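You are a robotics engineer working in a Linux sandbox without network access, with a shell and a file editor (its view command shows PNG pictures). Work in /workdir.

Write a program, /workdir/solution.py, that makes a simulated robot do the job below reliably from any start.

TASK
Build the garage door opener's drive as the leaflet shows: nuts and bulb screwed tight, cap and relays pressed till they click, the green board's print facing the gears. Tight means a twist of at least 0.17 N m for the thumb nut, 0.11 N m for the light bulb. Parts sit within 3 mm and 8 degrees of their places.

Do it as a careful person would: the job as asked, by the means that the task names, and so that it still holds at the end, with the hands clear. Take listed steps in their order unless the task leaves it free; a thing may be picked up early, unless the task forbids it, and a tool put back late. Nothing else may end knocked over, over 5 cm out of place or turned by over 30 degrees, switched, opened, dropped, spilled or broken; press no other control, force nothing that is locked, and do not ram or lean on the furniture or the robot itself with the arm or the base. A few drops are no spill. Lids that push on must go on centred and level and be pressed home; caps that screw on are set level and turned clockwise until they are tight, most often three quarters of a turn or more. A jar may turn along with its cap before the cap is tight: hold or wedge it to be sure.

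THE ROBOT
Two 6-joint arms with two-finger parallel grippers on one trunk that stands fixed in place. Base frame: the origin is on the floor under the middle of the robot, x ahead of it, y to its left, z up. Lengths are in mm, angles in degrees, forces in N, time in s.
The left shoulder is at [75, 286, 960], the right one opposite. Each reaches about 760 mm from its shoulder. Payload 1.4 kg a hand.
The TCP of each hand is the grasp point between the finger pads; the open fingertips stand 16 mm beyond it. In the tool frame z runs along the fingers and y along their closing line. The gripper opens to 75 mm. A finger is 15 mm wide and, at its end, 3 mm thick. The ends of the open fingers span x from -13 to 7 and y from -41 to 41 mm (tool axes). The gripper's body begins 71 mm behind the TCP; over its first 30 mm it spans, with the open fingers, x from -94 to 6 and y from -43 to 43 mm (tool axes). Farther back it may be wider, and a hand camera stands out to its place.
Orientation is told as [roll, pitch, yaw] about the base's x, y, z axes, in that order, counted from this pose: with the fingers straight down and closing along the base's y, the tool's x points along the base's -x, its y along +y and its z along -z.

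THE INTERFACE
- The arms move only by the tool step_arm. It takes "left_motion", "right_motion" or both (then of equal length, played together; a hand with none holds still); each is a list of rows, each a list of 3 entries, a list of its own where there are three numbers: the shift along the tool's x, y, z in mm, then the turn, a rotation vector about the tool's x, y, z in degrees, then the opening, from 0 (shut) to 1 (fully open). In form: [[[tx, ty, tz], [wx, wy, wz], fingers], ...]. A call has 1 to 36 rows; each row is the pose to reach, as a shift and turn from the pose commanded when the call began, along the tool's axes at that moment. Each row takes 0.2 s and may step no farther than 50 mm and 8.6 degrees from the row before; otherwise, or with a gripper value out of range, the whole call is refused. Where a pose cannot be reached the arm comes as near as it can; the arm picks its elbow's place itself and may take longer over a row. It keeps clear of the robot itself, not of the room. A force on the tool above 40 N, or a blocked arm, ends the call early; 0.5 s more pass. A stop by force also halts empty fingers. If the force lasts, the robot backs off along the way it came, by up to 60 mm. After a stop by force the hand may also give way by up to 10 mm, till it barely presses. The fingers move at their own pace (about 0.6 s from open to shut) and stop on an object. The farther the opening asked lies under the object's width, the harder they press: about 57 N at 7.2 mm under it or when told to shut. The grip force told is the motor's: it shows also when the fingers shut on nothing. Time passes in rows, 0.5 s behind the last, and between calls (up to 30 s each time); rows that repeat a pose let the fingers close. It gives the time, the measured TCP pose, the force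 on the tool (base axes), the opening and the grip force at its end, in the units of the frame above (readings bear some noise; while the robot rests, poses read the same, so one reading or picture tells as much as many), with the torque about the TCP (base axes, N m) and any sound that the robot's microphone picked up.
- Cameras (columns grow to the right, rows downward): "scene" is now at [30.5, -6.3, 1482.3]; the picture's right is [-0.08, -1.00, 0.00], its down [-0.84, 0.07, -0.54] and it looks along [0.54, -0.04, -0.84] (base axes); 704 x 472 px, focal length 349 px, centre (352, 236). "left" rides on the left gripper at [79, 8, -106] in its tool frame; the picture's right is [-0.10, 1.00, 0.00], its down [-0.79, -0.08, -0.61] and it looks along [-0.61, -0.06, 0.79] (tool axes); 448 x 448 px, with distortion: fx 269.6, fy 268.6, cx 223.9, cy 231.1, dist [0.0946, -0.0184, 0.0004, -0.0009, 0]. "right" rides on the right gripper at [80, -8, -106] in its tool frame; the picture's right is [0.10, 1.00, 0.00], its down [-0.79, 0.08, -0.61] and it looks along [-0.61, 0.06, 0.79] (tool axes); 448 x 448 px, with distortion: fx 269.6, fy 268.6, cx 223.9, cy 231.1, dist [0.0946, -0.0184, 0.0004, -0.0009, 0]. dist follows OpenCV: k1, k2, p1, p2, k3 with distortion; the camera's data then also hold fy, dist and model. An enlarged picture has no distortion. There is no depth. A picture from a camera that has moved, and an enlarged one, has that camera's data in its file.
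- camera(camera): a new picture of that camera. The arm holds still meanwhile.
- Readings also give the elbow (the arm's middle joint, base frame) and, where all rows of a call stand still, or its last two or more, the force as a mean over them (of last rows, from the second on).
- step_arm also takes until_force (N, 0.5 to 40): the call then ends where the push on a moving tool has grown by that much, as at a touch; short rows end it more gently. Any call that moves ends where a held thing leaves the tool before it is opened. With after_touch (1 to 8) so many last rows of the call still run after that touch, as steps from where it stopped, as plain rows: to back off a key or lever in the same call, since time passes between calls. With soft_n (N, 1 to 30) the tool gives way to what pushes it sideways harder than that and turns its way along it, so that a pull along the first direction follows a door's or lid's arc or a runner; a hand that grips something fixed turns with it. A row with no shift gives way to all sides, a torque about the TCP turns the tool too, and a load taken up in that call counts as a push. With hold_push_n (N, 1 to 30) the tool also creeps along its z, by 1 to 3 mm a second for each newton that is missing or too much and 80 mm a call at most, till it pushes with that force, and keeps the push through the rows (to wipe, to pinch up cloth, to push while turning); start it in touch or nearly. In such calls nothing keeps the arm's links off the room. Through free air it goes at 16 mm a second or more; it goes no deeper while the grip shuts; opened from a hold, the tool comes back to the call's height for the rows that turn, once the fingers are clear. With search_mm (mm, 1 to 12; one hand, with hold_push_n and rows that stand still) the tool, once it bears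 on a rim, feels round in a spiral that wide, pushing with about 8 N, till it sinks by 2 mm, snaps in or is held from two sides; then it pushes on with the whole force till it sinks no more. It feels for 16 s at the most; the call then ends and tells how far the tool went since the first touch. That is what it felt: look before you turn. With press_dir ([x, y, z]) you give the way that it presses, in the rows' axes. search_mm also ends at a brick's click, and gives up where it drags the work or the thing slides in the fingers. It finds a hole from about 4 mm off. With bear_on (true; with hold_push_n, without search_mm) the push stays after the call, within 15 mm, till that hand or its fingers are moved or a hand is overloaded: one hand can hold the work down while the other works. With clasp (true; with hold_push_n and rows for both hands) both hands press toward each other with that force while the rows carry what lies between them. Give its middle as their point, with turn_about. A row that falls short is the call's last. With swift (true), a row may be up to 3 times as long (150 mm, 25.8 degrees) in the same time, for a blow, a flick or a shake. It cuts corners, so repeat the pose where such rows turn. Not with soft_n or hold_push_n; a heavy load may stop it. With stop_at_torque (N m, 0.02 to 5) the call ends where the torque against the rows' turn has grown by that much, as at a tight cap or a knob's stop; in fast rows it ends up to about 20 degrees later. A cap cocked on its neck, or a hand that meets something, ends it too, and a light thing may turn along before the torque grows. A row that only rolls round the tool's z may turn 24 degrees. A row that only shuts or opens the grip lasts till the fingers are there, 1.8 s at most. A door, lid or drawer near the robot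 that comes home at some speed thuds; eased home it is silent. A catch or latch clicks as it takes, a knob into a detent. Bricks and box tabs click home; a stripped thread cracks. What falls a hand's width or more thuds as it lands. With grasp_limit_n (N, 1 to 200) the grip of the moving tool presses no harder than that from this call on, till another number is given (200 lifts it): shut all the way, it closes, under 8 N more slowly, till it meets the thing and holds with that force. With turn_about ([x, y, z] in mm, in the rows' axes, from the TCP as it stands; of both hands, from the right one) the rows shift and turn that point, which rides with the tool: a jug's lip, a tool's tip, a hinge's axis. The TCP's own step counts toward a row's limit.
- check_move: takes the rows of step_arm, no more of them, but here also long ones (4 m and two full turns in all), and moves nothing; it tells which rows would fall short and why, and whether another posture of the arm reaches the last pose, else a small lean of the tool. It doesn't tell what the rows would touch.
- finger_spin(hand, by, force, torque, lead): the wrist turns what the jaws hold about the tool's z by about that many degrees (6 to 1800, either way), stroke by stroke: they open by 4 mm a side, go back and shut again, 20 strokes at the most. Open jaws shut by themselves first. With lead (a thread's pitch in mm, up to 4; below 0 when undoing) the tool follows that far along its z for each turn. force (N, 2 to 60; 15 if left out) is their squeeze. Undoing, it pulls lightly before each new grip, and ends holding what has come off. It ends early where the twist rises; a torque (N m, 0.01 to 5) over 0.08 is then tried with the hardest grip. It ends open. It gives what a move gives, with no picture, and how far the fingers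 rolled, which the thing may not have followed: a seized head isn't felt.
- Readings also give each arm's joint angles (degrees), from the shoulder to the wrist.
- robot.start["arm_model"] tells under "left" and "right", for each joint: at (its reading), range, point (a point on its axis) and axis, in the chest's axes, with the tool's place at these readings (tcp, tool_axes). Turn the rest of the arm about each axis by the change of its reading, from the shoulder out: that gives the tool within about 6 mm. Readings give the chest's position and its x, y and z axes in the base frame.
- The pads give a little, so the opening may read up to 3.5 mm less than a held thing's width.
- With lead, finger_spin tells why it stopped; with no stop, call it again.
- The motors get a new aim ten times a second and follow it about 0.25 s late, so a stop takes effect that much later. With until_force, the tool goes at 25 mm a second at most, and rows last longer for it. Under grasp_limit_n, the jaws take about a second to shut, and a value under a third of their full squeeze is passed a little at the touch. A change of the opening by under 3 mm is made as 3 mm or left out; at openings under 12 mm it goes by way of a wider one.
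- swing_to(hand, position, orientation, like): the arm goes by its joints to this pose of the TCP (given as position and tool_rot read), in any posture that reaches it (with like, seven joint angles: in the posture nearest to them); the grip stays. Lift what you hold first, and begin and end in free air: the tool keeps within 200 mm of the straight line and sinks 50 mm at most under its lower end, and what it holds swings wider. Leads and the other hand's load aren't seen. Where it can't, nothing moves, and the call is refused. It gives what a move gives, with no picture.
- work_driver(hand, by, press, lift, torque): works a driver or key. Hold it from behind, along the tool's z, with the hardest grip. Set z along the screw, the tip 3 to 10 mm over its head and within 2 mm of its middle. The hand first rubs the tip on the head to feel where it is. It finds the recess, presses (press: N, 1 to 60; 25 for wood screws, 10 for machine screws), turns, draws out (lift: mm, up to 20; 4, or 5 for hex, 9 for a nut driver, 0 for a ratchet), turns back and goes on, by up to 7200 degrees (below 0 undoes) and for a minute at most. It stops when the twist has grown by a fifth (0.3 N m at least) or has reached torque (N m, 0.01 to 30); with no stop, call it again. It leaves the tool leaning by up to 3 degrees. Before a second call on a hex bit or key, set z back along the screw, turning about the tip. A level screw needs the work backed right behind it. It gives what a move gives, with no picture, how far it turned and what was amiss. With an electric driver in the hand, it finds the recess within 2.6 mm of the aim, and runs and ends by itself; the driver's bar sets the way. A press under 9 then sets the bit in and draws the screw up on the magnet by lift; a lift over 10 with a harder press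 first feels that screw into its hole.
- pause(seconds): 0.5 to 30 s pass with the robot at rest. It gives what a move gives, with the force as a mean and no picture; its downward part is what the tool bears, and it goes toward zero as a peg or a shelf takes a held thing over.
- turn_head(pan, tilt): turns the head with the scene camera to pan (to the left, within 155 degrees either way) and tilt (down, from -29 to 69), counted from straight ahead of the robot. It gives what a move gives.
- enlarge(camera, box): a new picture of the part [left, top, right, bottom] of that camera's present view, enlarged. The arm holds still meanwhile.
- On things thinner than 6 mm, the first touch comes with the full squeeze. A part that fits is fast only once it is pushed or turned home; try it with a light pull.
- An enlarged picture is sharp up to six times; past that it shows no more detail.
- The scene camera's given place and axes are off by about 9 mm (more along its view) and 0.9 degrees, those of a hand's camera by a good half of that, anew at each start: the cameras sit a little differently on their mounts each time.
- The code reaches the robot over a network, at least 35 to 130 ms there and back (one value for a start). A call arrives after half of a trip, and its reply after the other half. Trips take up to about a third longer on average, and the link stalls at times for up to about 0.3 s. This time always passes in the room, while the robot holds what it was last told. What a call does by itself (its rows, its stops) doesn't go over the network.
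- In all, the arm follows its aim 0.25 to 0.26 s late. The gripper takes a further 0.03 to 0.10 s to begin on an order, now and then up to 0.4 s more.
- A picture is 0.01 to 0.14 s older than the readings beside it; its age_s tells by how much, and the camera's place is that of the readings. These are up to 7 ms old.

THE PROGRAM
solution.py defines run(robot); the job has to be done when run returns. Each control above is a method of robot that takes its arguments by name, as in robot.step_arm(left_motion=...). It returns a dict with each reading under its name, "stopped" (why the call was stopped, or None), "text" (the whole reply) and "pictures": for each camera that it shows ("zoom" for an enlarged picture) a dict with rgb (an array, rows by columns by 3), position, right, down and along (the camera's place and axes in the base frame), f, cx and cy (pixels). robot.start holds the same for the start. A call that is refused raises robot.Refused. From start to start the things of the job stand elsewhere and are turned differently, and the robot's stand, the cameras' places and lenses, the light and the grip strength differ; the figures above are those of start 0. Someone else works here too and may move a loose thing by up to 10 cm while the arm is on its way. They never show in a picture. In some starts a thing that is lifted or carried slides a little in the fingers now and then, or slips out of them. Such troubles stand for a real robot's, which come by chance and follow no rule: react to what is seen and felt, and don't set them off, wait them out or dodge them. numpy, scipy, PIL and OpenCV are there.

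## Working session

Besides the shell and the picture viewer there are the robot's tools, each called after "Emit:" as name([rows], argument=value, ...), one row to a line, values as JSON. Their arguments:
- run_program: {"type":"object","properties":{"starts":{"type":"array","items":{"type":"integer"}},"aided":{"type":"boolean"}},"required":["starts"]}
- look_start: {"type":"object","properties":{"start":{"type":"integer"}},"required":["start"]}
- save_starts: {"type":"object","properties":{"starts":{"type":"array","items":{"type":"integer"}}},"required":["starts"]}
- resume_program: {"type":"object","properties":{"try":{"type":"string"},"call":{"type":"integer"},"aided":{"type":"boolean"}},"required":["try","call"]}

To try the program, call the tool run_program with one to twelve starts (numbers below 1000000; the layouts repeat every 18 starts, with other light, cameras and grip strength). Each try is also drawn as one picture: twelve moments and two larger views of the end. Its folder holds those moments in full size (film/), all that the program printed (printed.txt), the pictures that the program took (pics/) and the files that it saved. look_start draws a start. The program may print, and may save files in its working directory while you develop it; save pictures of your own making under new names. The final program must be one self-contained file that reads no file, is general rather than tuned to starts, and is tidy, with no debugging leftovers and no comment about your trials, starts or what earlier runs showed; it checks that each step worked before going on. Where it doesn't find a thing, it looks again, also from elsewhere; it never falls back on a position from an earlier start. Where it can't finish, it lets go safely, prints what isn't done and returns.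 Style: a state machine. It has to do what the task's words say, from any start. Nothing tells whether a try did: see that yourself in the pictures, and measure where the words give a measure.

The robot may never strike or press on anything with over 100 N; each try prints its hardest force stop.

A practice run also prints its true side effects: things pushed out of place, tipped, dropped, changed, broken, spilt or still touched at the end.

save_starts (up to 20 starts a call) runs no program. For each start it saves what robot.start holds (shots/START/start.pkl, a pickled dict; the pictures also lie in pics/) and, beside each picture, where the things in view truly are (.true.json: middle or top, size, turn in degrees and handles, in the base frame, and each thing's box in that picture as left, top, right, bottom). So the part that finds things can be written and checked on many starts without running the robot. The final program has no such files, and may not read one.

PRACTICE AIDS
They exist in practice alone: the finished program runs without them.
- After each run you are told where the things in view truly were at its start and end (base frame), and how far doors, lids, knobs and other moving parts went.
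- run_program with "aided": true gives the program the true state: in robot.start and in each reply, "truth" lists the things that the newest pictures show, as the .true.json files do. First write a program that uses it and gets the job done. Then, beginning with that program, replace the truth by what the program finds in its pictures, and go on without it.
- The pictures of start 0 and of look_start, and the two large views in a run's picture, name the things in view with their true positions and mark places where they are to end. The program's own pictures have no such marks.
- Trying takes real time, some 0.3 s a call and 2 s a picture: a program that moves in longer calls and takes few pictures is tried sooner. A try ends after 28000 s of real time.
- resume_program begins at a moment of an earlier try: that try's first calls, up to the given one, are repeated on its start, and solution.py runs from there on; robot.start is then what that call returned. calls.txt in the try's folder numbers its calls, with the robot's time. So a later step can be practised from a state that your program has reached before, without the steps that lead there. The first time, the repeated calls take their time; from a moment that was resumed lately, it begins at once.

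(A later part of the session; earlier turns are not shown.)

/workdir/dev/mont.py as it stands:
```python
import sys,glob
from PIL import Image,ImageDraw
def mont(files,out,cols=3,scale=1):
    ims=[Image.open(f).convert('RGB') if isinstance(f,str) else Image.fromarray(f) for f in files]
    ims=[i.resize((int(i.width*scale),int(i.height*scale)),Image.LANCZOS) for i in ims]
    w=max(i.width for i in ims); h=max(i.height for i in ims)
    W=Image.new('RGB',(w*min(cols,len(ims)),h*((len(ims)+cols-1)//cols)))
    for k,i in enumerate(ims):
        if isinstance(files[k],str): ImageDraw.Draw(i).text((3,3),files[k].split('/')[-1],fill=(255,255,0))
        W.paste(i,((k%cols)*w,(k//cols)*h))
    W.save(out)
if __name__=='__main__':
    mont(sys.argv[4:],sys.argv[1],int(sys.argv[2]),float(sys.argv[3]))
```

```bash
cd /workdir; cat src/c_vision.py src/e_arm.py
```

```text
# ---------------------------------------------------------------------------------------------
# Vision: shapes are matched to the edges in pictures
# ---------------------------------------------------------------------------------------------
CHANNELS = np.array([[0.33, 0.34, 0.33], [0.7, -0.7, 0], [0.3, 0.3, -0.6]], np.float32)


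class View:
    """A picture without distortion, the camera's pose T, and what may stand in the way."""

    def __init__(self, picture, steady=True):
        self.rgb, self.steady = np.asarray(picture['rgb']), steady
        self.f, self.centre = picture['f'], np.array([picture['cx'], picture['cy']]) - 0.5
        along = unit(picture['along'])
        right = unit(cross(picture['down'], along))
        self.T = pose(np.c_[right, cross(along, right), along], picture['position'])
        self.soft = cv2.GaussianBlur(cv2.transform(self.rgb.astype(np.float32), CHANNELS), (0, 0), 0.7)
        self.free = np.ones(self.rgb.shape[:2], np.uint8)
        self.glare = cv2.erode(np.uint8(self.rgb.min(2) > 244), np.ones((5, 5), np.uint8))
        self.fields = {}

    def project(self, points):
        local = (points - self.T[:3, 3]) @ self.T[:3, :3]
        return local[..., :2] / np.maximum(local[..., 2:], 1) * self.f + self.centre

    def ray(self, uv):
        uv = (np.asarray(uv, float) - self.centre) / self.f
        return unit(np.concatenate([uv, np.ones_like(uv[..., :1])], -1) @ self.T[:3, :3].T)

    def on_level(self, uv, z):
        ray = self.ray(uv)
        return self.T[:3, 3] + ray * ((z - self.T[2, 3]) / np.minimum(ray[..., 2:], -0.05))

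    def shows(self, uv, border=3):
        inside = np.all((uv > border) & (uv < np.array(self.free.shape[::-1]) - 1 - border), 1)
        inside[inside] = self.free[uv[inside, 1].astype(int), uv[inside, 0].astype(int)] > 0
        return inside

    def scale(self, point):
        """Pixels for each millimetre at that point."""
        return self.f / max((point - self.T[:3, 3]) @ self.T[:3, 2], 20)

    def sample(self, image, points):
        """An image of this view's size, read where a grid of points shows."""
        uv = self.project(points).astype(np.float32)
        return cv2.remap(image, uv[..., 0], uv[..., 1], cv2.INTER_LINEAR)

    def pixels(self):
        return np.dstack(np.indices(self.free.shape)[::-1])

    def silhouette(self, shape, X, grow=0):
        mask = np.zeros_like(self.free)
        for points in shape.hulls():
            corners = np.rint(self.project(apply(X, points)).clip(-9999, 9999)).astype(np.int32)
            cv2.fillConvexPoly(mask, cv2.convexHull(corners), 1)
        return cv2.dilate(mask, np.ones((2 * grow + 1, 2 * grow + 1), np.uint8))

    def tones(self):
        """Logarithms of red over green, of green over blue, and of the brightness."""
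        r, g, b = np.moveaxis(np.log(cv2.GaussianBlur(self.rgb.astype(np.float32), (0, 0), 0.8) + 8), 2, 0)
        return np.dstack([r - g, g - b, (r + g + b) / 3])

    def colours(self, wood):
        """Masks of the parts' colours, judged against the hue of the bench's wood."""
        tones = self.tones()
        a, b, light = np.moveaxis(tones - np.r_[wood, np.percentile(tones[..., 2], 70)].astype(np.float32), 2, 0)
        yellow = (b - 1.8 * a > 0.33) & (a > -0.25) & (b > 0.05)
        red, green, blue = a - b > 0.55, (a < -0.3) & (b > -0.15), b < -0.55
        grey = (b < -0.14) & ~(red | green | blue)
        return dict(yellow=yellow, red=red, green=green, blue=blue, light=grey & (light > -0.65),
                    dark=grey & (light < -0.6), orange=(a + b > 0.3 - 0.25 * light) & (b > 0.12) & ~yellow)

    def edge_field(self, blur):
        """Edge directions as doubled angles, so that parallel edges add up and crossing ones cancel."""
        if blur not in self.fields:
            gx, gy = (cv2.Sobel(self.soft, cv2.CV_32F, *order, scale=1 / 8) for order in ((1, 0), (0, 1)))
            xx, yy, xy = (gx * gx).sum(2), (gy * gy).sum(2), (gx * gy).sum(2)
            faint = (0.035 * (self.soft[..., 0] + 40)) ** 2
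            field = np.dstack([xx - yy, 2 * xy]) * (self.free / (xx + yy + faint))[..., None]
            self.fields[blur] = cv2.GaussianBlur(field, (0, 0), blur) * np.float32(np.sqrt(1 + blur ** 2 / 1.5))
        return self.fields[blur]

    def edges_across(self, uv, normal, reach):
        """The offsets and strengths of the four best edges along each normal."""
        steps = np.arange(-reach - 2, reach + 3, dtype=np.float32)
        strip = 0
        for side in (-1.3, 0, 1.3):
            x = uv[:, :1] + steps * normal[:, :1] + side * normal[:, 1:]
            y = uv[:, 1:] + steps * normal[:, 1:] - side * normal[:, :1]
            strip = strip + cv2.remap(self.soft, x.astype(np.float32), y.astype(np.float32), cv2.INTER_LINEAR,
                                      borderMode=cv2.BORDER_REPLICATE) / 3
        slope = np.sqrt(np.sum((strip[:, 2:] - strip[:, :-2]) ** 2, 2)) / 2
        before, here, after = slope[:, :-2], slope[:, 1:-1], slope[:, 2:]
        offset = steps[2:-2] + 0.5 * (after - before) / np.maximum(2 * here - before - after, 1e-6)
        faint = 0.03 * (strip[:, 2:-2, 0] + 40)
        strength = np.where((here > before) & (here >= after), here ** 2 / (here ** 2 + faint ** 2), 0)
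        best = np.argsort(-strength * (1 + here / 500), 1)[:, :4]
        return np.clip(np.take_along_axis(offset, best, 1), -99, 99), np.take_along_axis(strength, best, 1)


def seen_edges(shape, X, view, others=(), most=900):
    """Which samples of the shape's outline the view shows, with their pixels, normals and weights."""
    eye = apply(inv(X), view.T[:3, 3])
    rows = shape.outline(eye)
    points = apply(X, rows[:, :3])
    uv = view.project(points)
    keep = np.flatnonzero(view.shows(uv) & (rows[:, 6] > 0) & ((points - view.T[:3, 3]) @ view.T[:3, 2] > 20))
    if len(keep) > 2 * most:
        keep = keep[(np.arange(2 * most) * 0.6180339 % 1 * len(keep)).astype(int)]
    keep = keep[~shape.hides(rows[keep, :3], eye)]
    for other, T in others:
        back = inv(T)
        keep = keep[~other.hides(apply(back, points[keep]), apply(back, view.T[:3, 3]), 0.3)]
    tangent = unit(view.project(points[keep] + 0.1 * rows[keep, 3:6] @ X[:3, :3].T) - uv[keep])
    return keep, uv[keep], tangent[:, ::-1] * (1, -1), rows[keep, 6]


def best_shift(view, uv, normal, weight, reach, blur=2.0):
    """The shift in pixels that lays these edge samples best on the picture's edges, and its score."""
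    if len(uv) < 10:
        return np.zeros(2), 0.0
    low = np.floor(uv.min(0)).astype(int)
    at = np.rint(uv).astype(int) - low
    stencil = np.zeros((at[:, 1].max() + 1, at[:, 0].max() + 1, 2), np.float32)
    np.add.at(stencil, (at[:, 1], at[:, 0]), weight[:, None] * np.c_[
        normal[:, 0] ** 2 - normal[:, 1] ** 2, 2 * normal[:, 0] * normal[:, 1]])
    field = cv2.copyMakeBorder(view.edge_field(blur), *[reach] * 4, cv2.BORDER_CONSTANT)
    field = field[low[1]:low[1] + stencil.shape[0] + 2 * reach, low[0]:low[0] + stencil.shape[1] + 2 * reach]
    scores = cv2.matchTemplate(field, stencil, cv2.TM_CCORR) / weight.sum()
    _, score, _, where = cv2.minMaxLoc(scores)
    return np.array(where, float) - reach, score


class Match:
    """A fitted pose X, the share of the outline that was found, and the fit's information matrix."""

    def __init__(self, X, score=0.0, count=0, information=np.zeros((6, 6))):
        self.X, self.score, self.count, self.information = X, score, count, information

    @property
    def evidence(self):
        """Of two poses of one shape in one view, the likelier explains more edges."""
        return (self.score - 0.25) * self.count ** 0.5


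def pick_edges(offsets, strengths, moved, width):
    """Each sample's miss to its likeliest edge, and how far that edge is to be trusted."""
    miss = offsets - moved[:, None]
    likely = strengths * np.exp(-0.5 * (miss / width) ** 2)
    best = np.argmax(likely, 1)[:, None]
    return np.take_along_axis(miss, best, 1)[:, 0], np.take_along_axis(likely, best, 1)[:, 0]


def fit(shape, X, views, prior, stiffness, reaches=(10, 5, 3), others=()):
    """Refines the pose X of a shape in one or more views, held toward a prior pose."""
    match = Match(X)
    for reach in reaches:
        slopes, offsets, strengths, weights = [], [], [], []
        for view in views:
            keep, uv, normal, weight = seen_edges(shape, X, view, others)
            if len(keep) < 6:
                continue
            points = apply(X, shape.outline(apply(inv(X), view.T[:3, 3]))[keep, :3])
            local = (points - view.T[:3, 3]) @ view.T[:3, :3]
            pull = np.c_[normal, -np.sum(normal * local[:, :2], 1) / local[:, 2]] * (view.f / local[:, 2:])
            pull = pull @ view.T[:3, :3].T
            slopes.append(np.c_[pull, cross(points - X[:3, 3], pull) * DEG])
            found = view.edges_across(uv, normal, reach)
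            dazzled = view.glare[uv[:, 1].astype(int), uv[:, 0].astype(int)]
            offsets.append(found[0]), strengths.append(found[1]), weights.append(weight * (1 - 0.85 * dazzled))
        if not slopes:
            return match
        J, offsets, strengths, weights = map(np.concatenate, (slopes, offsets, strengths, weights))
        share = min(1.0, 60 * len(slopes) / weights.sum())
        step, back = np.zeros(6), difference(prior, X)
        for width in np.array([0.6, 0.5, 0.4, 0.3, 0.25, 0.25]) * reach:
            miss, trust = pick_edges(offsets, strengths, J @ step, width)
            w = trust * weights * share / (0.6 * width) ** 2
            information = J.T @ (J * w[:, None])
            step += np.linalg.solve(information + stiffness, J.T @ (w * miss) + stiffness @ (back - step))
        X = nudged(X, step)
        trust = pick_edges(offsets, strengths, J @ step, 1.2)[1]
        match = Match(X, trust @ weights / weights.sum(), weights.sum(), information)
    return match


def roughly(shape, poses, view, reach, others=(), turning=False):
    """Scores and poses, the best first, after moving each by up to reach pixels onto the picture's edges.
    They slide along the bench in the scene camera, and else shift or turn across the line of sight."""
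    tried = []
    for X in poses:
        _, uv, normal, weight = seen_edges(shape, X, view, others, 900 if len(poses) < 6 else 250)
        shift, score = best_shift(view, uv, normal, weight, int(reach))
        if score > 0:
            ends = uv.mean(0) + [0 * shift, shift]
            if view.steady:
                X = shifted(X, np.subtract(*view.on_level(ends[::-1], X[2, 3])))
            elif turning:
                X = turned(X, arc(*view.ray(ends)), view.T[:3, 3])
            else:
                X = shifted(X, view.T[:3, :2] @ shift / view.scale(X[:3, 3]))
            tried.append((score, X))
    return sorted(tried, key=lambda entry: -entry[0])


def search(shape, poses, view, stiffness, reach, others=(), best=3, turning=False, reaches=(10, 7, 5, 3)):
    """Fits, the best first, of a shape that lies in about one of these poses."""
    matches = [fit(shape, X, [view], X, stiffness, reaches, others)
               for _, X in roughly(shape, poses, view, reach, others, turning)[:best]]
    return sorted(matches, key=lambda match: -match.score) or [Match(poses[0])]


def polished(shape, match, view, stiffness, shifts, others=()):
    """The best of the fits that start from a match and from these shifts of it."""
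    starts = [shifted(match.X, shift) for shift in shifts]
    return max([match] + [fit(shape, X, [view], X, stiffness, (5, 4, 3), others) for X in starts], key=lambda m: m.score)


def peaks(mask, size, count):
    """The pixels around which most of a mask lies, for things of about this size."""
    density = cv2.GaussianBlur(mask.astype(np.float32), (0, 0), size / 3)
    found = []
    for _ in range(count):
        _, most, _, where = cv2.minMaxLoc(density)
        if most < 0.12:
            break
        found.append((most, np.array(where, float)))
        cv2.circle(density, where, int(size), 0, -1)
    return found


def line_contrast(view, middle, along, across):
    """How sharply a thin line or step shows within a millimetre of this stretch."""
    image, best = np.log(view.rgb.astype(np.float32) + 8), 0.0
    a, b = (grid[..., None] for grid in np.meshgrid(np.arange(-2, 2.01, 0.1), np.linspace(-1, 1, 100)))
    for skew in np.linspace(-0.06, 0.06, 5) * norm(along):
        red, green, _ = view.sample(image, middle + b * along + (a + skew * b) * across).mean(0).T
        profile = np.c_[(red + green) / 2, 2 * (red - green)]
        best = max(best, norm(profile[7:-7] - (profile[4:-10] + profile[10:-4]) / 2).max())
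    return best
# ---------------------------------------------------------------------------------------------
# Arms: geometry, what the pictures teach about the hand's true place, and soft, sticky joints
# ---------------------------------------------------------------------------------------------
JOINTS = [0, 1, 3, 4, 5, 6]                                   # of the seven readings
STRAIGHT = np.array([0, 0, 0, 0, 90, 0])
LEAST_BEND = 17.0                                             # with a straighter elbow, friction reads as a great force
STIFFNESS = np.array([80.0, 80, 80, 18, 14, 8]) * DEG         # N m for each degree
FRICTION = np.array([0.25, 0.72, 0.25, 0.25, 0.2, 0.25])      # degrees by which a moving joint trails


class Linkage:
    """Where an arm's joint readings put its tool, and the other way round. Works on arrays."""

    def __init__(self, start, side):
        model = start['arm_model'][side]
        chest = pose(np.array(start['chest axes']).T, start['chest position'])
        self.mirror = np.where([1, 0, 0, 0, 1, 1], -np.sign(model['axis'][0][2]), 1)
        point, q = apply(chest, model['point']), self.angles(model['at'])
        self.limits = np.sort([self.angles(ends) for ends in np.transpose(model['range'])], 0)
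        self.base = np.r_[point[0, :2], point[1, 2]]
        self.shoulder = norm(point[1] - self.base)
        self.upper, self.fore = norm(point[3] - point[1]), norm(point[4] - point[3])
        self.kink = q[1] + q[2] - angle(point[4] - point[3], EZ)
        self.wrist = (point[5] - point[4]) @ turns(2, -q[0]) @ turns(1, q[1:4].sum()) @ EZ
        self.tcp = apply(inv(self.hub(q)), apply(chest, model['tcp']))

    def angles(self, readings):
        """The six joint angles, counted the same way round on both arms."""
        return (np.array(readings)[JOINTS] - STRAIGHT) * self.mirror + STRAIGHT

    def joint_places(self, q):
        """The shoulder, the elbow and the two wrist joints."""
        pitch = np.cumsum(q[..., 1:4], -1) - (0, self.kink, 0)
        links = np.array([self.upper, self.fore, self.wrist])
        zero = np.zeros_like(q[..., :1])
        out = self.shoulder + np.cumsum(np.concatenate([zero, links * np.sin(pitch * DEG)], -1), -1)
        up = np.cumsum(np.concatenate([zero, links * np.cos(pitch * DEG)], -1), -1)
        return self.base + np.stack([out * np.cos(q[..., :1] * DEG), -out * np.sin(q[..., :1] * DEG), up], -1)

    def hub(self, q):
        R = turns(2, -q[..., 0]) @ turns(1, q[..., 1:4].sum(-1) - 180) @ turns(0, q[..., 4] - 90)
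        return pose(R @ turns(2, q[..., 5]) @ FINGERS_DOWN, self.joint_places(q)[..., 3, :])

    def forward(self, q):
        return self.hub(q) @ pose(at=self.tcp)

    def inverse(self, T):
        """The joint angles for tool poses. The elbow stays a little bent; far out of reach it is not a number."""
        hub = (T @ pose(at=-self.tcp))[..., :3, 3] - self.base
        bearing = heading(hub)
        M = turns(2, -bearing) @ T[..., :3, :3] @ FINGERS_DOWN
        pitch = 180 + np.arctan2(M[..., 0, 2], M[..., 2, 2]) / DEG
        out = norm(hub[..., :2]) - self.shoulder - self.wrist * np.sin(pitch * DEG)
        up = hub[..., 2] - self.wrist * np.cos(pitch * DEG)
        cosine = (out ** 2 + up ** 2 - self.upper ** 2 - self.fore ** 2) / (2 * self.upper * self.fore)
        bend = np.arccos(np.where(abs(cosine) < 1.1, np.clip(cosine, -1, np.cos(LEAST_BEND * DEG)), np.nan))
        lift = np.arctan2(out, up) - np.arctan2(self.fore * np.sin(bend), self.upper + self.fore * np.cos(bend))
        lift, elbow = lift / DEG, bend / DEG + self.kink
        return np.stack([-bearing, lift, elbow, pitch - lift - elbow, 90 - np.arcsin(M[..., 1, 2].clip(-1, 1)) / DEG,
                         np.arctan2(M[..., 1, 0], M[..., 1, 1]) / DEG], -1)

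    def slack(self, q):
        """How many degrees a posture is from a joint's end, a straight or folded elbow, or a folded wrist."""
        low, high = self.limits + [(0, 0, self.kink + LEAST_BEND + 2, 0, 10, 0), (0, 0, -24, 0, -10, 0)]
        return np.nan_to_num(np.minimum(q - low, high - q).min(-1), nan=-99)

    def jacobian(self, q):
        """The tool's nudge for a degree of each joint, in columns."""
        return difference(self.forward(q + 0.01 * np.eye(6)), self.forward(q)).T / 0.01


class Calibration:
    """Where the fingers truly are: joint offsets, a nudge of the base and one of the tool, fitted to sightings,
    and what is left over near the newest one."""
    DOUBT = np.r_[1.5, 1.5, 1.5, 3, 3, 3, 12, 12, 12, 1, 1, 4, 4, 4, 1, 1, 1]
    NOISE = spread(1.2, 0.3)
    PIVOT = np.array([500.0, 0, 800])

    def __init__(self, linkage):
        self.linkage = linkage
        self.errors = np.zeros(len(self.DOUBT))
        self.sightings = []
        self.near, self.rest = np.zeros(6), np.zeros(6)

    def nudges(self, errors):
        return turned(pose(at=errors[6:9]), np.r_[errors[9:11], 0], self.PIVOT), pose(rot(errors[14:]), errors[11:14])

    def modelled(self, q, errors):
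        base, tool = self.nudges(errors)
        return base @ self.linkage.forward(q + errors[:6]) @ tool

    def leftover(self, q):
        return self.rest * np.exp(-0.5 * (norm(q - self.near)[..., None] / 30) ** 2)

    def tool(self, q):
        return self.modelled(q + self.leftover(q), self.errors)

    def modelled_joints(self, T):
        base, tool = self.nudges(self.errors)
        return self.linkage.inverse(inv(base) @ T @ inv(tool)) - self.errors[:6]

    def joints(self, T):
        q = self.modelled_joints(T)
        return q - self.leftover(q)

    def learn(self, q, T, information):
        """Takes in that the tool was seen at T while the joints read q."""
        weight = information - information @ np.linalg.solve(information + self.NOISE, information)
        self.sightings = [s for s in self.sightings if norm(s[0] - q) > 8][-60:] + [(q, T, weight)]
        Q, seen, W = map(np.array, zip(*self.sightings))
        for _ in range(3):
            here = self.modelled(Q, self.errors)
            miss = difference(seen, here)
            trials = self.errors + 0.01 * np.eye(len(self.errors))
            J = np.stack([difference(self.modelled(Q, trial), here) for trial in trials], -1) / 0.01
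            trust = 1 / (1 + np.einsum('ni,nij,nj->n', miss, W, miss) / 30)
            JW = np.swapaxes(J, 1, 2) @ W * (trust / trust.max())[:, None, None]
            self.errors += np.linalg.solve((JW @ J).sum(0) + np.diag(self.DOUBT ** -2),
                                           (JW @ miss[..., None]).sum(0)[:, 0] - self.errors / self.DOUBT ** 2)
        here = self.modelled(q, self.errors)
        local = np.linalg.solve(information + self.NOISE, information @ difference(T, here))
        self.near, self.rest = q, np.nan_to_num(self.modelled_joints(nudged(here, local)) - q)
```

```bash
cd /workdir; cat src/f_world.py; cat dev/dbg.py dev/prog.py dev/load.py
```

```text
# ---------------------------------------------------------------------------------------------
# The bench as the scene camera shows it
# ---------------------------------------------------------------------------------------------
GREYS = ('light', 'dark')
ALONG_BENCH = spread((15, 15, 0.02), (0.005, 0.005, 3))
AROUND = np.array([level(bearing) for bearing in range(0, 360, 45)])


class Trouble(Exception):
    """A step did not work out as it should."""


class Thing:
    def __init__(self, shape, X, kind=None):
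        self.shape, self.X, self.kind = shape, X, kind
        skin = np.concatenate(list(shape.hulls()))
        self.bounds = np.array([skin.min(0) - 3, skin.max(0) + 3])

    @property
    def middle(self):
        return apply(self.X, self.bounds.mean(0))

    def distance(self, points, beyond):
        """The points' distances, worked out exactly only where they may be under beyond."""
        local = apply(inv(self.X), points)
        found = np.maximum(self.bounds[0] - local, local - self.bounds[1]).max(1)
        near = np.flatnonzero(found < beyond)
        for batch in np.array_split(near, len(near) // 4000 + 1):
            found[batch] = self.shape.distance(local[batch])
        return found


def levelled(X, z):
    """A pose set upright on the level z."""
    return pose(turns(2, heading(X[:3, 0])), (X[0, 3], X[1, 3], z))


def zoom_box(uv, size):
    """The box of a picture's shape and within it that holds these pixels."""
    width = np.clip((np.ptp(uv, axis=0) / size).max(), 1 / 6, 1) * size
    low = np.clip((uv.min(0) + uv.max(0) - width) / 2, 0, size - width)
    return [int(round(value)) for value in np.r_[low, low + width]]


class World:
    HEAD_POSES = [(0, 57), (8, 52), (-8, 62)]
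    BENCH = ((330, -480), (700, 480))
    ZONES = dict(left=((290, -20), (740, 620)), right=((290, -620), (770, 30)))

    def __init__(self, robot):
        self.robot = robot
        self.table = 740.0
        self.chassis = self.leaflet = self.camera = self.wood = None
        self.correction = np.eye(4)
        self.trays, self.holders, self.placed, self.clutter, self.loose = {}, {}, {}, [], []
        self.views, self.changes, self.mistakes = [], [], []

    def fixtures(self):
        things = [self.chassis, self.leaflet, *self.trays.values(), *self.holders.values(), *self.clutter,
                  *self.placed.values()]
        return [thing for thing in things if thing]

    def things(self, skip=None):
        return [thing for thing in self.fixtures() + self.loose if thing is not skip]

    def seat(self, step):
        return self.chassis.X @ step.seat

    def in_the_way(self, view, point, skip=None):
        """The things that may hide what is around a point, as shapes with poses."""
        line = point - np.outer(np.arange(0, 200, 20), unit(point - view.T[:3, 3]))
        return [(thing.shape, thing.X) for thing in self.things(skip)
                if thing not in [*self.trays.values(), *self.clutter] and thing.distance(line, 0).min() < 60]

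    def clearance(self, poses, spheres, skip=None, enough=20):
        """For each pose, how far the spheres that ride on it stay from everything."""
        points = apply(poses, spheres[:, :3]).reshape(-1, 3)
        radii = np.tile(spheres[:, 3], len(poses))
        found = points[:, 2] - self.table
        for thing in self.things(skip):
            found = np.minimum(found, thing.distance(points, radii + enough))
        return (found - radii).reshape(len(poses), len(spheres)).min(1)

    # The scene camera

    def turn_head(self, pan, tilt):
        self.robot.turn_head(pan=pan, tilt=tilt)
        self.camera = View(self.robot.camera(camera='scene')['pictures']['scene'])
        self.correction = np.eye(4)

    def look(self, points):
        """An enlarged picture that holds these points."""
        uv = self.camera.project(apply(inv(self.correction), points))
        box = zoom_box(uv, np.array(self.camera.free.shape[::-1]))
        view = View(self.robot.enlarge(camera='scene', box=box)['pictures']['zoom'])
        view.T = self.correction @ view.T
        return view

    def look_at(self, point, radius):
        return self.look(point + radius * np.r_[np.eye(3), -np.eye(3)])

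    def look_over(self, low, high):
        return self.look(np.array(list(itertools.product(*zip(low, high), (self.table, self.table + 90)))))

    # The fixtures

    def find_chassis(self, overview):
        grey = overview.colours(self.wood)
        ground = overview.on_level(overview.pixels(), self.table + 20)
        grey = (grey['light'] | grey['dark']) & (abs(ground[..., 0] - 490) < 170) & (abs(ground[..., 1]) < 380)
        for _, uv in peaks(grey, 200 * overview.scale(np.array([500, 0, self.table])), 3):
            at = overview.on_level(uv, self.table + 20) - 20 * EZ
            view = self.look_at(at + 20 * EZ, 165)
            poses = [pose(R, at) for R in turns(2, np.arange(0, 360, 8))]
            match = search(CHASSIS, poses, view, spread(25, (2, 2, 6)), 60 * view.scale(at))[0]
            if match.score > 0.4:
                return self.refit_chassis(match.X, self.look_at_chassis(match.X), spread(15, 3))
        return None

    def look_at_chassis(self, X):
        return self.look(apply(X, list(itertools.product((-135, 135), (-95, 95), (0, 80)))))

    def refit_chassis(self, X, view, stiffness=ALONG_BENCH, others=()):
        others = [*others, *((thing.shape, thing.X) for thing in self.placed.values())]
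        match = search(CHASSIS, [X], view, stiffness, 12, others)[0]
        match = fit(CHASSIS, match.X, [view], match.X, stiffness, (5, 3, 3), others)
        debug('chassis', match.score, match.count, difference(match.X, X))
        return match.X if match.score > 0.5 else None

    def follow_chassis(self):
        """Makes sure of where the chassis stands, and moves what is built into it along."""
        X = self.refit_chassis(self.chassis.X, self.look_at_chassis(self.chassis.X))
        if X is None:
            X = self.find_chassis(self.look_over(*self.BENCH))
            X = X if X is None else self.refit_chassis(levelled(X, self.table), self.look_at_chassis(X))
        if X is None:
            raise Trouble('the chassis is not to be seen')
        move = levelled(X, self.table) @ inv(self.chassis.X)
        if self.moved(X) > 1.5:
            for thing in (self.chassis, *self.placed.values()):
                thing.X = move @ thing.X

    def moved(self, X):
        """How far the chassis, if it is seen at X, has moved."""
        return norm(difference(levelled(X, self.table), self.chassis.X) * (1, 1, 1, 2, 2, 2))

    def level_on(self, X):
        """Sets the camera's pose right, given that the chassis, seen at X, stands level."""
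        self.table = X[2, 3]
        self.chassis = Thing(CHASSIS, levelled(X, self.table))
        self.correction = self.chassis.X @ inv(X) @ self.correction

    def find_leaflet(self):
        view = self.look(np.array([(680, -380, self.table), (680, 380, self.table), (950, 0, self.table + 290)]))
        poses = [pose(turns(2, yaw) @ LEAFLET_LEAN, (700, y, self.table)) for yaw in (-94, -88, -82) for y in (-90, 0, 90)]
        stiffness = spread((40, 40, 3), (3, 3, 5))
        match = polished(LEAFLET, search(LEAFLET, poses, view, stiffness, 70)[0], view, stiffness, 10 * AROUND)
        self.leaflet = Thing(LEAFLET, match.X) if match.score > 0.4 else None

    def find_tray(self, side, view):
        whole = tray_shape(side)
        outward = EY if side == 'left' else -EY
        poses = [pose(turns(2, yaw), self.chassis.X[:3, 3] + ahead * EX + aside * outward)
                 for yaw in np.arange(-99, -80, 3) for ahead in (-45, 45) for aside in (260, 350)]
        others, stiffness = [(CHASSIS, self.chassis.X)], spread((20, 20, 0.5), (0.05, 0.05, 3))
        match = search(whole, poses, view, stiffness, 55 * view.scale(poses[0][:3, 3]), others)[0]
        view = self.look(apply(match.X, list(itertools.product((-125, 125), (-135, 135), (0, 30)))))
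        match = search(whole, [match.X], view, stiffness, 15, others)[0]
        match = polished(whole, match, view, stiffness, 6 * AROUND, others)
        match = fit(whole, match.X, [view], match.X, spread((5, 5, 2), (0.1, 0.1, 1)), (3, 3), others)
        if match.score > 0.3:
            X = levelled(match.X, match.X[2, 3])
            self.trays[side] = Thing(tray_shape(side, holders=False), X)
            self.holders[side] = Thing(tray_shape(side, slab=False), X)
        return match.score > 0.3

    def bulky(self, view, mask):
        """Those patches of a mask that are far larger than any part."""
        size = int(70 * view.scale(self.chassis.middle))
        discs = [cv2.getStructuringElement(cv2.MORPH_ELLIPSE, (size + more, size + more)) for more in (0, size // 6)]
        closed = cv2.morphologyEx(np.uint8(mask), cv2.MORPH_CLOSE, np.ones((3, 3)))
        return cv2.dilate(cv2.erode(closed, discs[0]), discs[1]) > 0

    def find_clutter(self):
        """Takes each bulky, coloured thing beside the trays for a heap to keep clear of."""
        view = self.look_over((300, -800), (700, 800))
        colours, ground = view.colours(self.wood), view.on_level(view.pixels(), self.table + 15)
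        mask = (colours['blue'] | colours['red'] | colours['green']) & (ground[..., 0] > 280) & (ground[..., 0] < 800)
        count, labels = cv2.connectedComponents(np.uint8(self.bulky(view, mask & ~self.covered(view))))
        for label in range(1, count):
            low, high = np.percentile(ground[labels == label][:, :2], (0.5, 99.5), 0)
            heap = Shape().box((*low, 0), (*high, 50), 0).box((*low + 30, 0), (*high - 30, 130), 0)
            self.clutter.append(Thing(heap, pose(at=self.table * EZ)))

    def find_fixtures(self):
        overview = self.look_over(*self.BENCH)
        self.wood = np.median(overview.tones()[..., :2], (0, 1))
        X = self.find_chassis(overview)
        if X is None:
            return False
        self.level_on(X)
        self.find_leaflet()
        self.trays, self.holders, self.clutter = {}, {}, []
        self.find_clutter()
        return all([self.find_tray(side, self.look_over(*zone)) for side, zone in self.ZONES.items()])

    # The loose parts

    def rested(self, kind, X, eye):
        """The pose slid along the line of sight until the part rests on something."""
        ray = unit(apply(X, kind.middle) - eye)
        slides = np.outer(np.arange(-60, 90, 0.75), ray)
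        points = (apply(X, kind.skin) + slides[:, None]).reshape(-1, 3)
        gap = points[:, 2] - self.table
        for thing in (self.chassis, *self.trays.values()):
            gap = np.minimum(gap, thing.distance(points, 1))
        return shifted(X, slides[np.argmax(gap.reshape(len(slides), -1).min(1) < 0)])

    def review(self, afresh):
        """Looks the bench over, notes what has changed, and forgets the parts that lay there."""
        before, self.views = self.views, [self.look_over(*zone) for zone in self.ZONES.values()]
        changes = []
        for side, old, new in zip(self.ZONES, before, self.views):
            change = new.tones() - old.tones()
            change = cv2.medianBlur(np.uint8(norm(change - np.median(change, (0, 1))) > 0.13), 3)
            changes.append((new, change))
            for thing in list(self.loose):
                inside = new.silhouette(thing.shape, thing.X) > 0
                if inside.any() and change[inside].mean() > 0.3:
                    debug('gone', thing.kind.name, change[inside].mean())
                    self.loose.remove(thing)
            tray, still = self.trays[side], spread((20, 20, 0.01), (0.01, 0.01, 5))
            then, now = (fit(tray.shape, tray.X, [view], tray.X, still) for view in (old, new))
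            if now.score < 0.7 * then.score or norm(difference(now.X, then.X)) > 1.5:
                debug('tray moved', side, now.score, then.score, difference(now.X, then.X))
                self.find_tray(side, new)
        self.changes = changes if afresh else self.changes + changes

    def changed(self, view):
        """Where a picture shows places that have looked different of late."""
        ground = view.on_level(view.pixels(), self.table + 20)
        return sum((old.sample(change, ground) for old, change in self.changes), 0 * view.free) > 0

    def covered(self, view):
        """Where a picture shows the bare chassis, the leaflet, clutter or a known part."""
        things = set(self.things()) - {self.chassis, *self.trays.values(), *self.holders.values()}
        known = sum((view.silhouette(thing.shape, thing.X, 2) for thing in things), 0 * view.free) > 0
        return known | (view.silhouette(CHASSIS, self.chassis.X, 2) > 0) & ~self.changed(view)

    @staticmethod
    def judge(kind, match, view, colour, covered):
        """How well a fit agrees with the picture's edges and colours."""
        inside = view.silhouette(kind.shape, match.X)
        rim = cv2.dilate(inside, np.ones((9, 9), np.uint8)) > cv2.dilate(inside, np.ones((3, 3), np.uint8))
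        inside, colour = inside > 0, colour if kind.colour not in GREYS else colour & ~covered
        if not (inside.any() and rim.any()):
            return 0.0
        return match.score + 0.5 * (min(colour[inside].mean(), 0.8) - colour[rim].mean()) - 0.2 * covered[inside].mean()

    def identify(self, kind, view, middle):
        """The best pose for a part of this kind that shows near a point, and its merit."""
        others, eye, covered = self.in_the_way(view, middle), view.T[:3, 3], self.covered(view)
        colour = view.colours(self.wood)[kind.colour]
        reach = (8 + 0.4 * max(kind.height, kind.width)) * view.scale(middle)
        found = []
        for orientations, tilt, bonus in ((kind.rests, 0.1, 0.07), (kind.leans, 8, 0)):
            poses = [self.rested(kind, kind.at(R, middle), eye) for R in orientations]
            for match in kind.sightings(poses, view, spread(6, (tilt, tilt, 10)), reach, others):
                found.append((self.judge(kind, match, view, colour, covered) + bonus, match.X))
        merit, X = max(found, key=lambda entry: entry[0])
        X = self.rested(kind, max(kind.ways(X), key=lambda way: way[2, 2]), eye)
        for seat in [self.seat(step) for step in STEPS if step.kind is kind and step not in self.placed]:
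            if norm(np.subtract(*view.project(apply(np.array([X, seat]), [kind.middle])[:, 0]))) < 8 * view.scale(middle):
                X = kind.at(X[:3, :3], apply(seat, kind.middle))
        mistaken = sum(other is kind and norm(at - apply(X, kind.middle)) < 15 for other, at in self.mistakes)
        return merit - 0.12 * mistaken, X

    def unexplained(self, view):
        """Masks of the colours and of the changes on the bench, without whatever is far larger than a part."""
        masks = dict(view.colours(self.wood), changed=self.changed(view))
        ground = view.on_level(view.pixels(), self.table + 20)[..., :2]
        inside = np.any([np.all((ground > low) & (ground < np.add(high, (60, 0))), 2) for low, high in self.ZONES.values()], 0)
        inside &= ~self.bulky(view, (masks['light'] | masks['dark'] | masks['blue']) & ~masks['changed']) & (view.free > 0)
        return {name: mask & inside for name, mask in masks.items()}

    def seeds(self, kind, views, masks):
        """Points where a part of this kind may be: by a change, by its colour, and tall ones by their edges."""
        by_change, by_colour, by_edges = [], [], []
        for view, mask in zip(views, masks):
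            covered, scale = self.covered(view), view.scale(self.chassis.middle)
            size = np.sqrt(kind.width * max(kind.height, kind.width / 3)) * scale
            height = self.table + TRAY_TOP + min(kind.height, kind.width) / 2
            for seeds, patch in ((by_change, mask['changed']), (by_colour, mask[kind.colour])):
                seeds += [(density, view.on_level(uv, height)) for density, uv in peaks(patch & ~covered, size, 6)]
            if kind.height > 60:
                grid = np.array(list(itertools.product(range(335, 770, 90), range(-585, 620, 90), [self.table])))
                poses = pose(at=grid[view.shows(view.project(grid))])
                for score, X in roughly(kind.shape, poses, view, 50 * scale):
                    if covered[view.silhouette(kind.shape, X) > 0].mean() < 0.7:
                        by_edges.append((score, apply(X, kind.middle)))
        by_change, by_colour, by_edges = (
            [point for _, point in sorted(seeds, key=lambda seed: -seed[0])] for seeds in (by_change, by_colour, by_edges))
        return by_colour[:2] + by_change[:3] + by_edges[:2] + by_colour[2:6] + by_edges[2:4]

    def find_parts(self, wanted, views, look_at):
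        """Looks for so many parts of each kind in these pictures, and more closely by the given means."""
        masks, close = [self.unexplained(view) for view in views], []
        for kind in KINDS:
            for _ in range(wanted[kind]):
                found = []
                for point in self.seeds(kind, views, masks):
                    view = next((v for v in close if v.shows(v.project(point[None]), 65 * v.scale(point))[0]), None)
                    if view is None:
                        view = look_at(point, 60)
                        close.append(view)
                    found.append(self.identify(kind, view, point))
                    if found[-1][0] > 0.9:
                        break
                merit, X = max(found, key=lambda entry: entry[0], default=(0, None))
                debug_found(kind, found)
                if merit > 0.6:
                    self.loose.append(Thing(kind.shape, X, kind))
# debugging hooks (development only)
_log=open('log.txt','a',buffering=1); _n=[0]; _print=print; _job=[None]
def fmt(x):
    if isinstance(x,np.ndarray): return '['+' '.join(f'{a:.1f}' if abs(x).max()>1.001 else f'{a:.2f}' for a in x.ravel())+']'
    return f'{x:.2f}' if isinstance(x,(float,np.floating)) else str(x)
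def debug(*a): _log.write('   '+' '.join(map(fmt,a))+'\n')
def print(*a): debug('!!',*a); _print(*map(fmt,a))
T0=time.time(); LIMIT=[1800]
class Late(Exception): pass
def debug_state(job,state):
    if time.time()-T0>LIMIT[0]: raise Late()
    _job[0]=job; _log.write(f"{state.name} {job.step.name if job.step else ''} t={max(h.reply['clock'] for h in job.hands):.0f} call={getattr(job.world.robot,'n',0)} cpu={time.process_time():.0f}\n")
    if state.name in('NEXT','INSPECT','CARRY','SCREW'): save_state(job,state)
def overlay(view,shape,X,others=()):
    im=view.rgb.copy(); _,uv,n,w=seen_edges(shape,X,view,others,most=3000)
    for u in uv: cv2.circle(im,tuple(np.rint(u*8).astype(int)),5,(255,0,255),-1,cv2.LINE_AA,3)
    return im
def snap(tag,view,im,data):
    _n[0]+=1; os.makedirs('dbg',exist_ok=True); cv2.putText(im,f'{_n[0]} {tag}',(3,14),0,.5,(0,255,255),1,cv2.LINE_AA)
    cv2.imwrite(f'dbg/{_n[0]:03d}.jpg',im[...,::-1]); pickle.dump(dict(tag=tag,pic=getattr(_job[0].world.robot,'npic',0),T=view.T,**data),open(f'dbg/{_n[0]:03d}.pkl','wb')); return _n[0]
def debug_sight(hand,kind,view,match,X):
    n=snap(f'{kind.name} {match.score:.2f}',view,overlay(view,kind.shape,match.X,hand.in_the_way()),dict(kind=kind.name,X=match.X,X0=X,tool=hand.tool,gap=hand.gap,score=match.score,held=hand.held is not None))
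    debug(f'#{n} sight',hand.side[0],match.score,int(match.count),apply(match.X,kind.middle)-apply(X,kind.middle),'turn',round(float(angle(match.X[:3,2],X[:3,2])),1))
def debug_bearings(hand,view,match,d):
    n=snap(f'chassis {match.score:.2f}',view,overlay(view,CHASSIS,match.X,hand.in_the_way()),dict(X=match.X,q=hand.q,tool=hand.tool,gap=hand.gap))
    debug(f'#{n} bearings',hand.side[0],match.score,int(match.count),d)
def debug_watch(hand,kind,view,match,X,others):
    n=snap(f'watch {match.score:.2f}',view,overlay(view,kind.shape,match.X,others),dict(kind=kind.name,X=match.X,X0=X,tool=hand.tool,gap=hand.gap))
    debug(f'#{n} watch',hand.side[0],match.score,int(match.count),difference(match.X,X))
class Counted:
    def __init__(s,robot,n=0): s.r=robot; s.n=n; s.npic=0; s.start=robot.start; s.Refused=robot.Refused
    def __getattr__(s,k):
        f=getattr(s.r,k)
        def g(**a):
            s.n+=1; r=f(**a)
            if k in('enlarge','camera'): s.npic=s.n
            extra=[l for l in r['text'].splitlines() if not l.startswith(('clock','left','right','chest','head pan'))] if k in('step_arm','swing_to','finger_spin','pause') else []
            extra=[l for l in extra if not l.startswith('stops so far')]
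            if extra: debug('TEXT',' / '.join(extra)[:300])
            return r
        return g
class _P(pickle.Pickler):
    def persistent_id(s,o):
        if isinstance(o,Counted): return 'robot'
        if isinstance(o,Kind): return ('k',KINDS.index(o))
        if isinstance(o,Step): return ('s',STEPS.index(o))
        if isinstance(o,Plan): return 'plan'
        if isinstance(o,Shape):
            for i,k in enumerate(KINDS):
                if k.shape is o: return ('h',i)
            if o is CHASSIS: return 'chassis'
def save_state(job,state):
    os.makedirs('st',exist_ok=True)
    cam=job.world.camera; cam.fields={}; cam.soft=None
    with open(f'st/{job.world.robot.n}.pkl','wb') as f: _P(f).dump(({k:v for k,v in job.__dict__.items() if not callable(v)},state.name))
def load_state(robot,path):
    class U(pickle.Unpickler):
        def persistent_load(s,p):
            if p=='robot': return robot
            if p=='plan': return None
            if p=='chassis': return CHASSIS
            return {'k':lambda i:KINDS[i],'s':lambda i:STEPS[i],'h':lambda i:KINDS[i].shape}[p[0]](p[1])
    d,state=U(open(path,'rb')).load(); job=Job.__new__(Job); job.__dict__.update(d); robot.n=int(os.path.basename(path)[:-4])
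    job.__dict__.setdefault('turned',0.0)
    for h in job.hands:
        e=h.calibration.errors
        if len(e)==15: h.calibration.errors=np.r_[e[:9],0,0,e[9:]]
    if job.step: job.plan=Plan(job.world,job.hands,job.step)
    return job,State[state]
def debug_found(kind,found):
    m=max([f[0] for f in found],default=0)
    if m<.85 or getattr(_job[0],'step',None): debug('found',kind.name,np.array([f[0] for f in found]+[0]),*([max(found,key=lambda f:f[0])[1][:3,3]] if found else []))
def debug_follow(hand,q):
    if abs(hand.q-q).max()>1: debug('lag',hand.side[0],hand.q-q)
def dev_run(robot,only=None,resume=None,skip=True,limit=1800,troubles=2):
    "runs the job; a failed step is skipped so that later ones get tried"
    global print
    LIMIT[0]=limit; Job.TROUBLES_PER_STEP=troubles; R=Counted(robot); out=[]; print=lambda *a:(debug('!!',*a),out.append(' '.join(map(fmt,a))))
    if resume: job,state=load_state(R,resume)
    else: job,state=Job(R),State.SURVEY
    _job[0]=job; nxt=job.next; failed=[]
    def next_():
        while only and job.todo and not only(job.todo[0]):
            st=job.todo.pop(0); job.skipped=getattr(job,'skipped',[])+[st]
        return nxt()
    job.next=next_; job.missing=lambda:collections.Counter(s.kind for s in job.todo+getattr(job,'skipped',[]))-collections.Counter(t.kind for t in job.world.loose)
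    try:
        while True:
            job.run(state)
            if not(skip and job.todo and job.step): break
            failed.append(job.todo.pop(0).name); state=State.NEXT
            if STEPS.index(job.step)<8: job.todo=[s for s in job.todo if STEPS.index(s)>11]
    except Late: debug('LATE'); _print('late at',job.step.name)
    except Exception:
        import traceback; debug(traceback.format_exc()); _print(traceback.format_exc()[-500:])
    _print('failed:',failed,'troubles:',len([o for o in out if ': ' in o and 'not done' not in o]))
import collections,scipy.spatial.distance,itertools,enum,functools,numpy as np,cv2,glob,pickle,time,os
np.set_printoptions(precision=2,suppress=True,linewidth=200)
for _f in sorted(glob.glob('/workdir/src/[a-y]_*.py')): exec(compile(open(_f).read(),_f,'exec'))
exec(compile(open('/workdir/dev/dbg.py').read(),'/workdir/dev/dbg.py','exec'))
import collections,scipy.spatial.distance,itertools,enum,functools,numpy as np,cv2,json,glob,pickle,sys,os,time
from PIL import Image,ImageDraw
sys.path.insert(0,'/workdir/dev')
from mont import mont
np.set_printoptions(precision=2,suppress=True,linewidth=200)
for _f in sorted(glob.glob('/workdir/src/[a-y]_*.py')): exec(compile(open(_f).read(),_f,'exec'))
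def loadpic(f):
    d=json.load(open(f[:-4]+'.json')); d['rgb']=np.array(Image.open(f).convert('RGB')); return d
def draw(view,items,scale=2,text='',im=None):
    im=cv2.resize(view.rgb,None,fx=scale,fy=scale,interpolation=cv2.INTER_CUBIC)
    for k,(sh,X) in enumerate(items):
        _,uv,n,w=seen_edges(sh,X,view,[it for j,it in enumerate(items) if j!=k],most=5000)
        for u in uv: cv2.circle(im,tuple(np.rint(((u+.5)*scale-.5)*8).astype(int)),5,[(255,0,255),(0,255,0),(0,200,255)][min(k,1) if k<2 else 1+k%2],-1,cv2.LINE_AA,3)
    cv2.putText(im,text,(3,14),0,.5,(255,255,0),1,cv2.LINE_AA)
    return im
def debug(*a): pass
debug_watch=debug_found=debug_follow=debug_sight=debug_bearings=debug_state=debug
```

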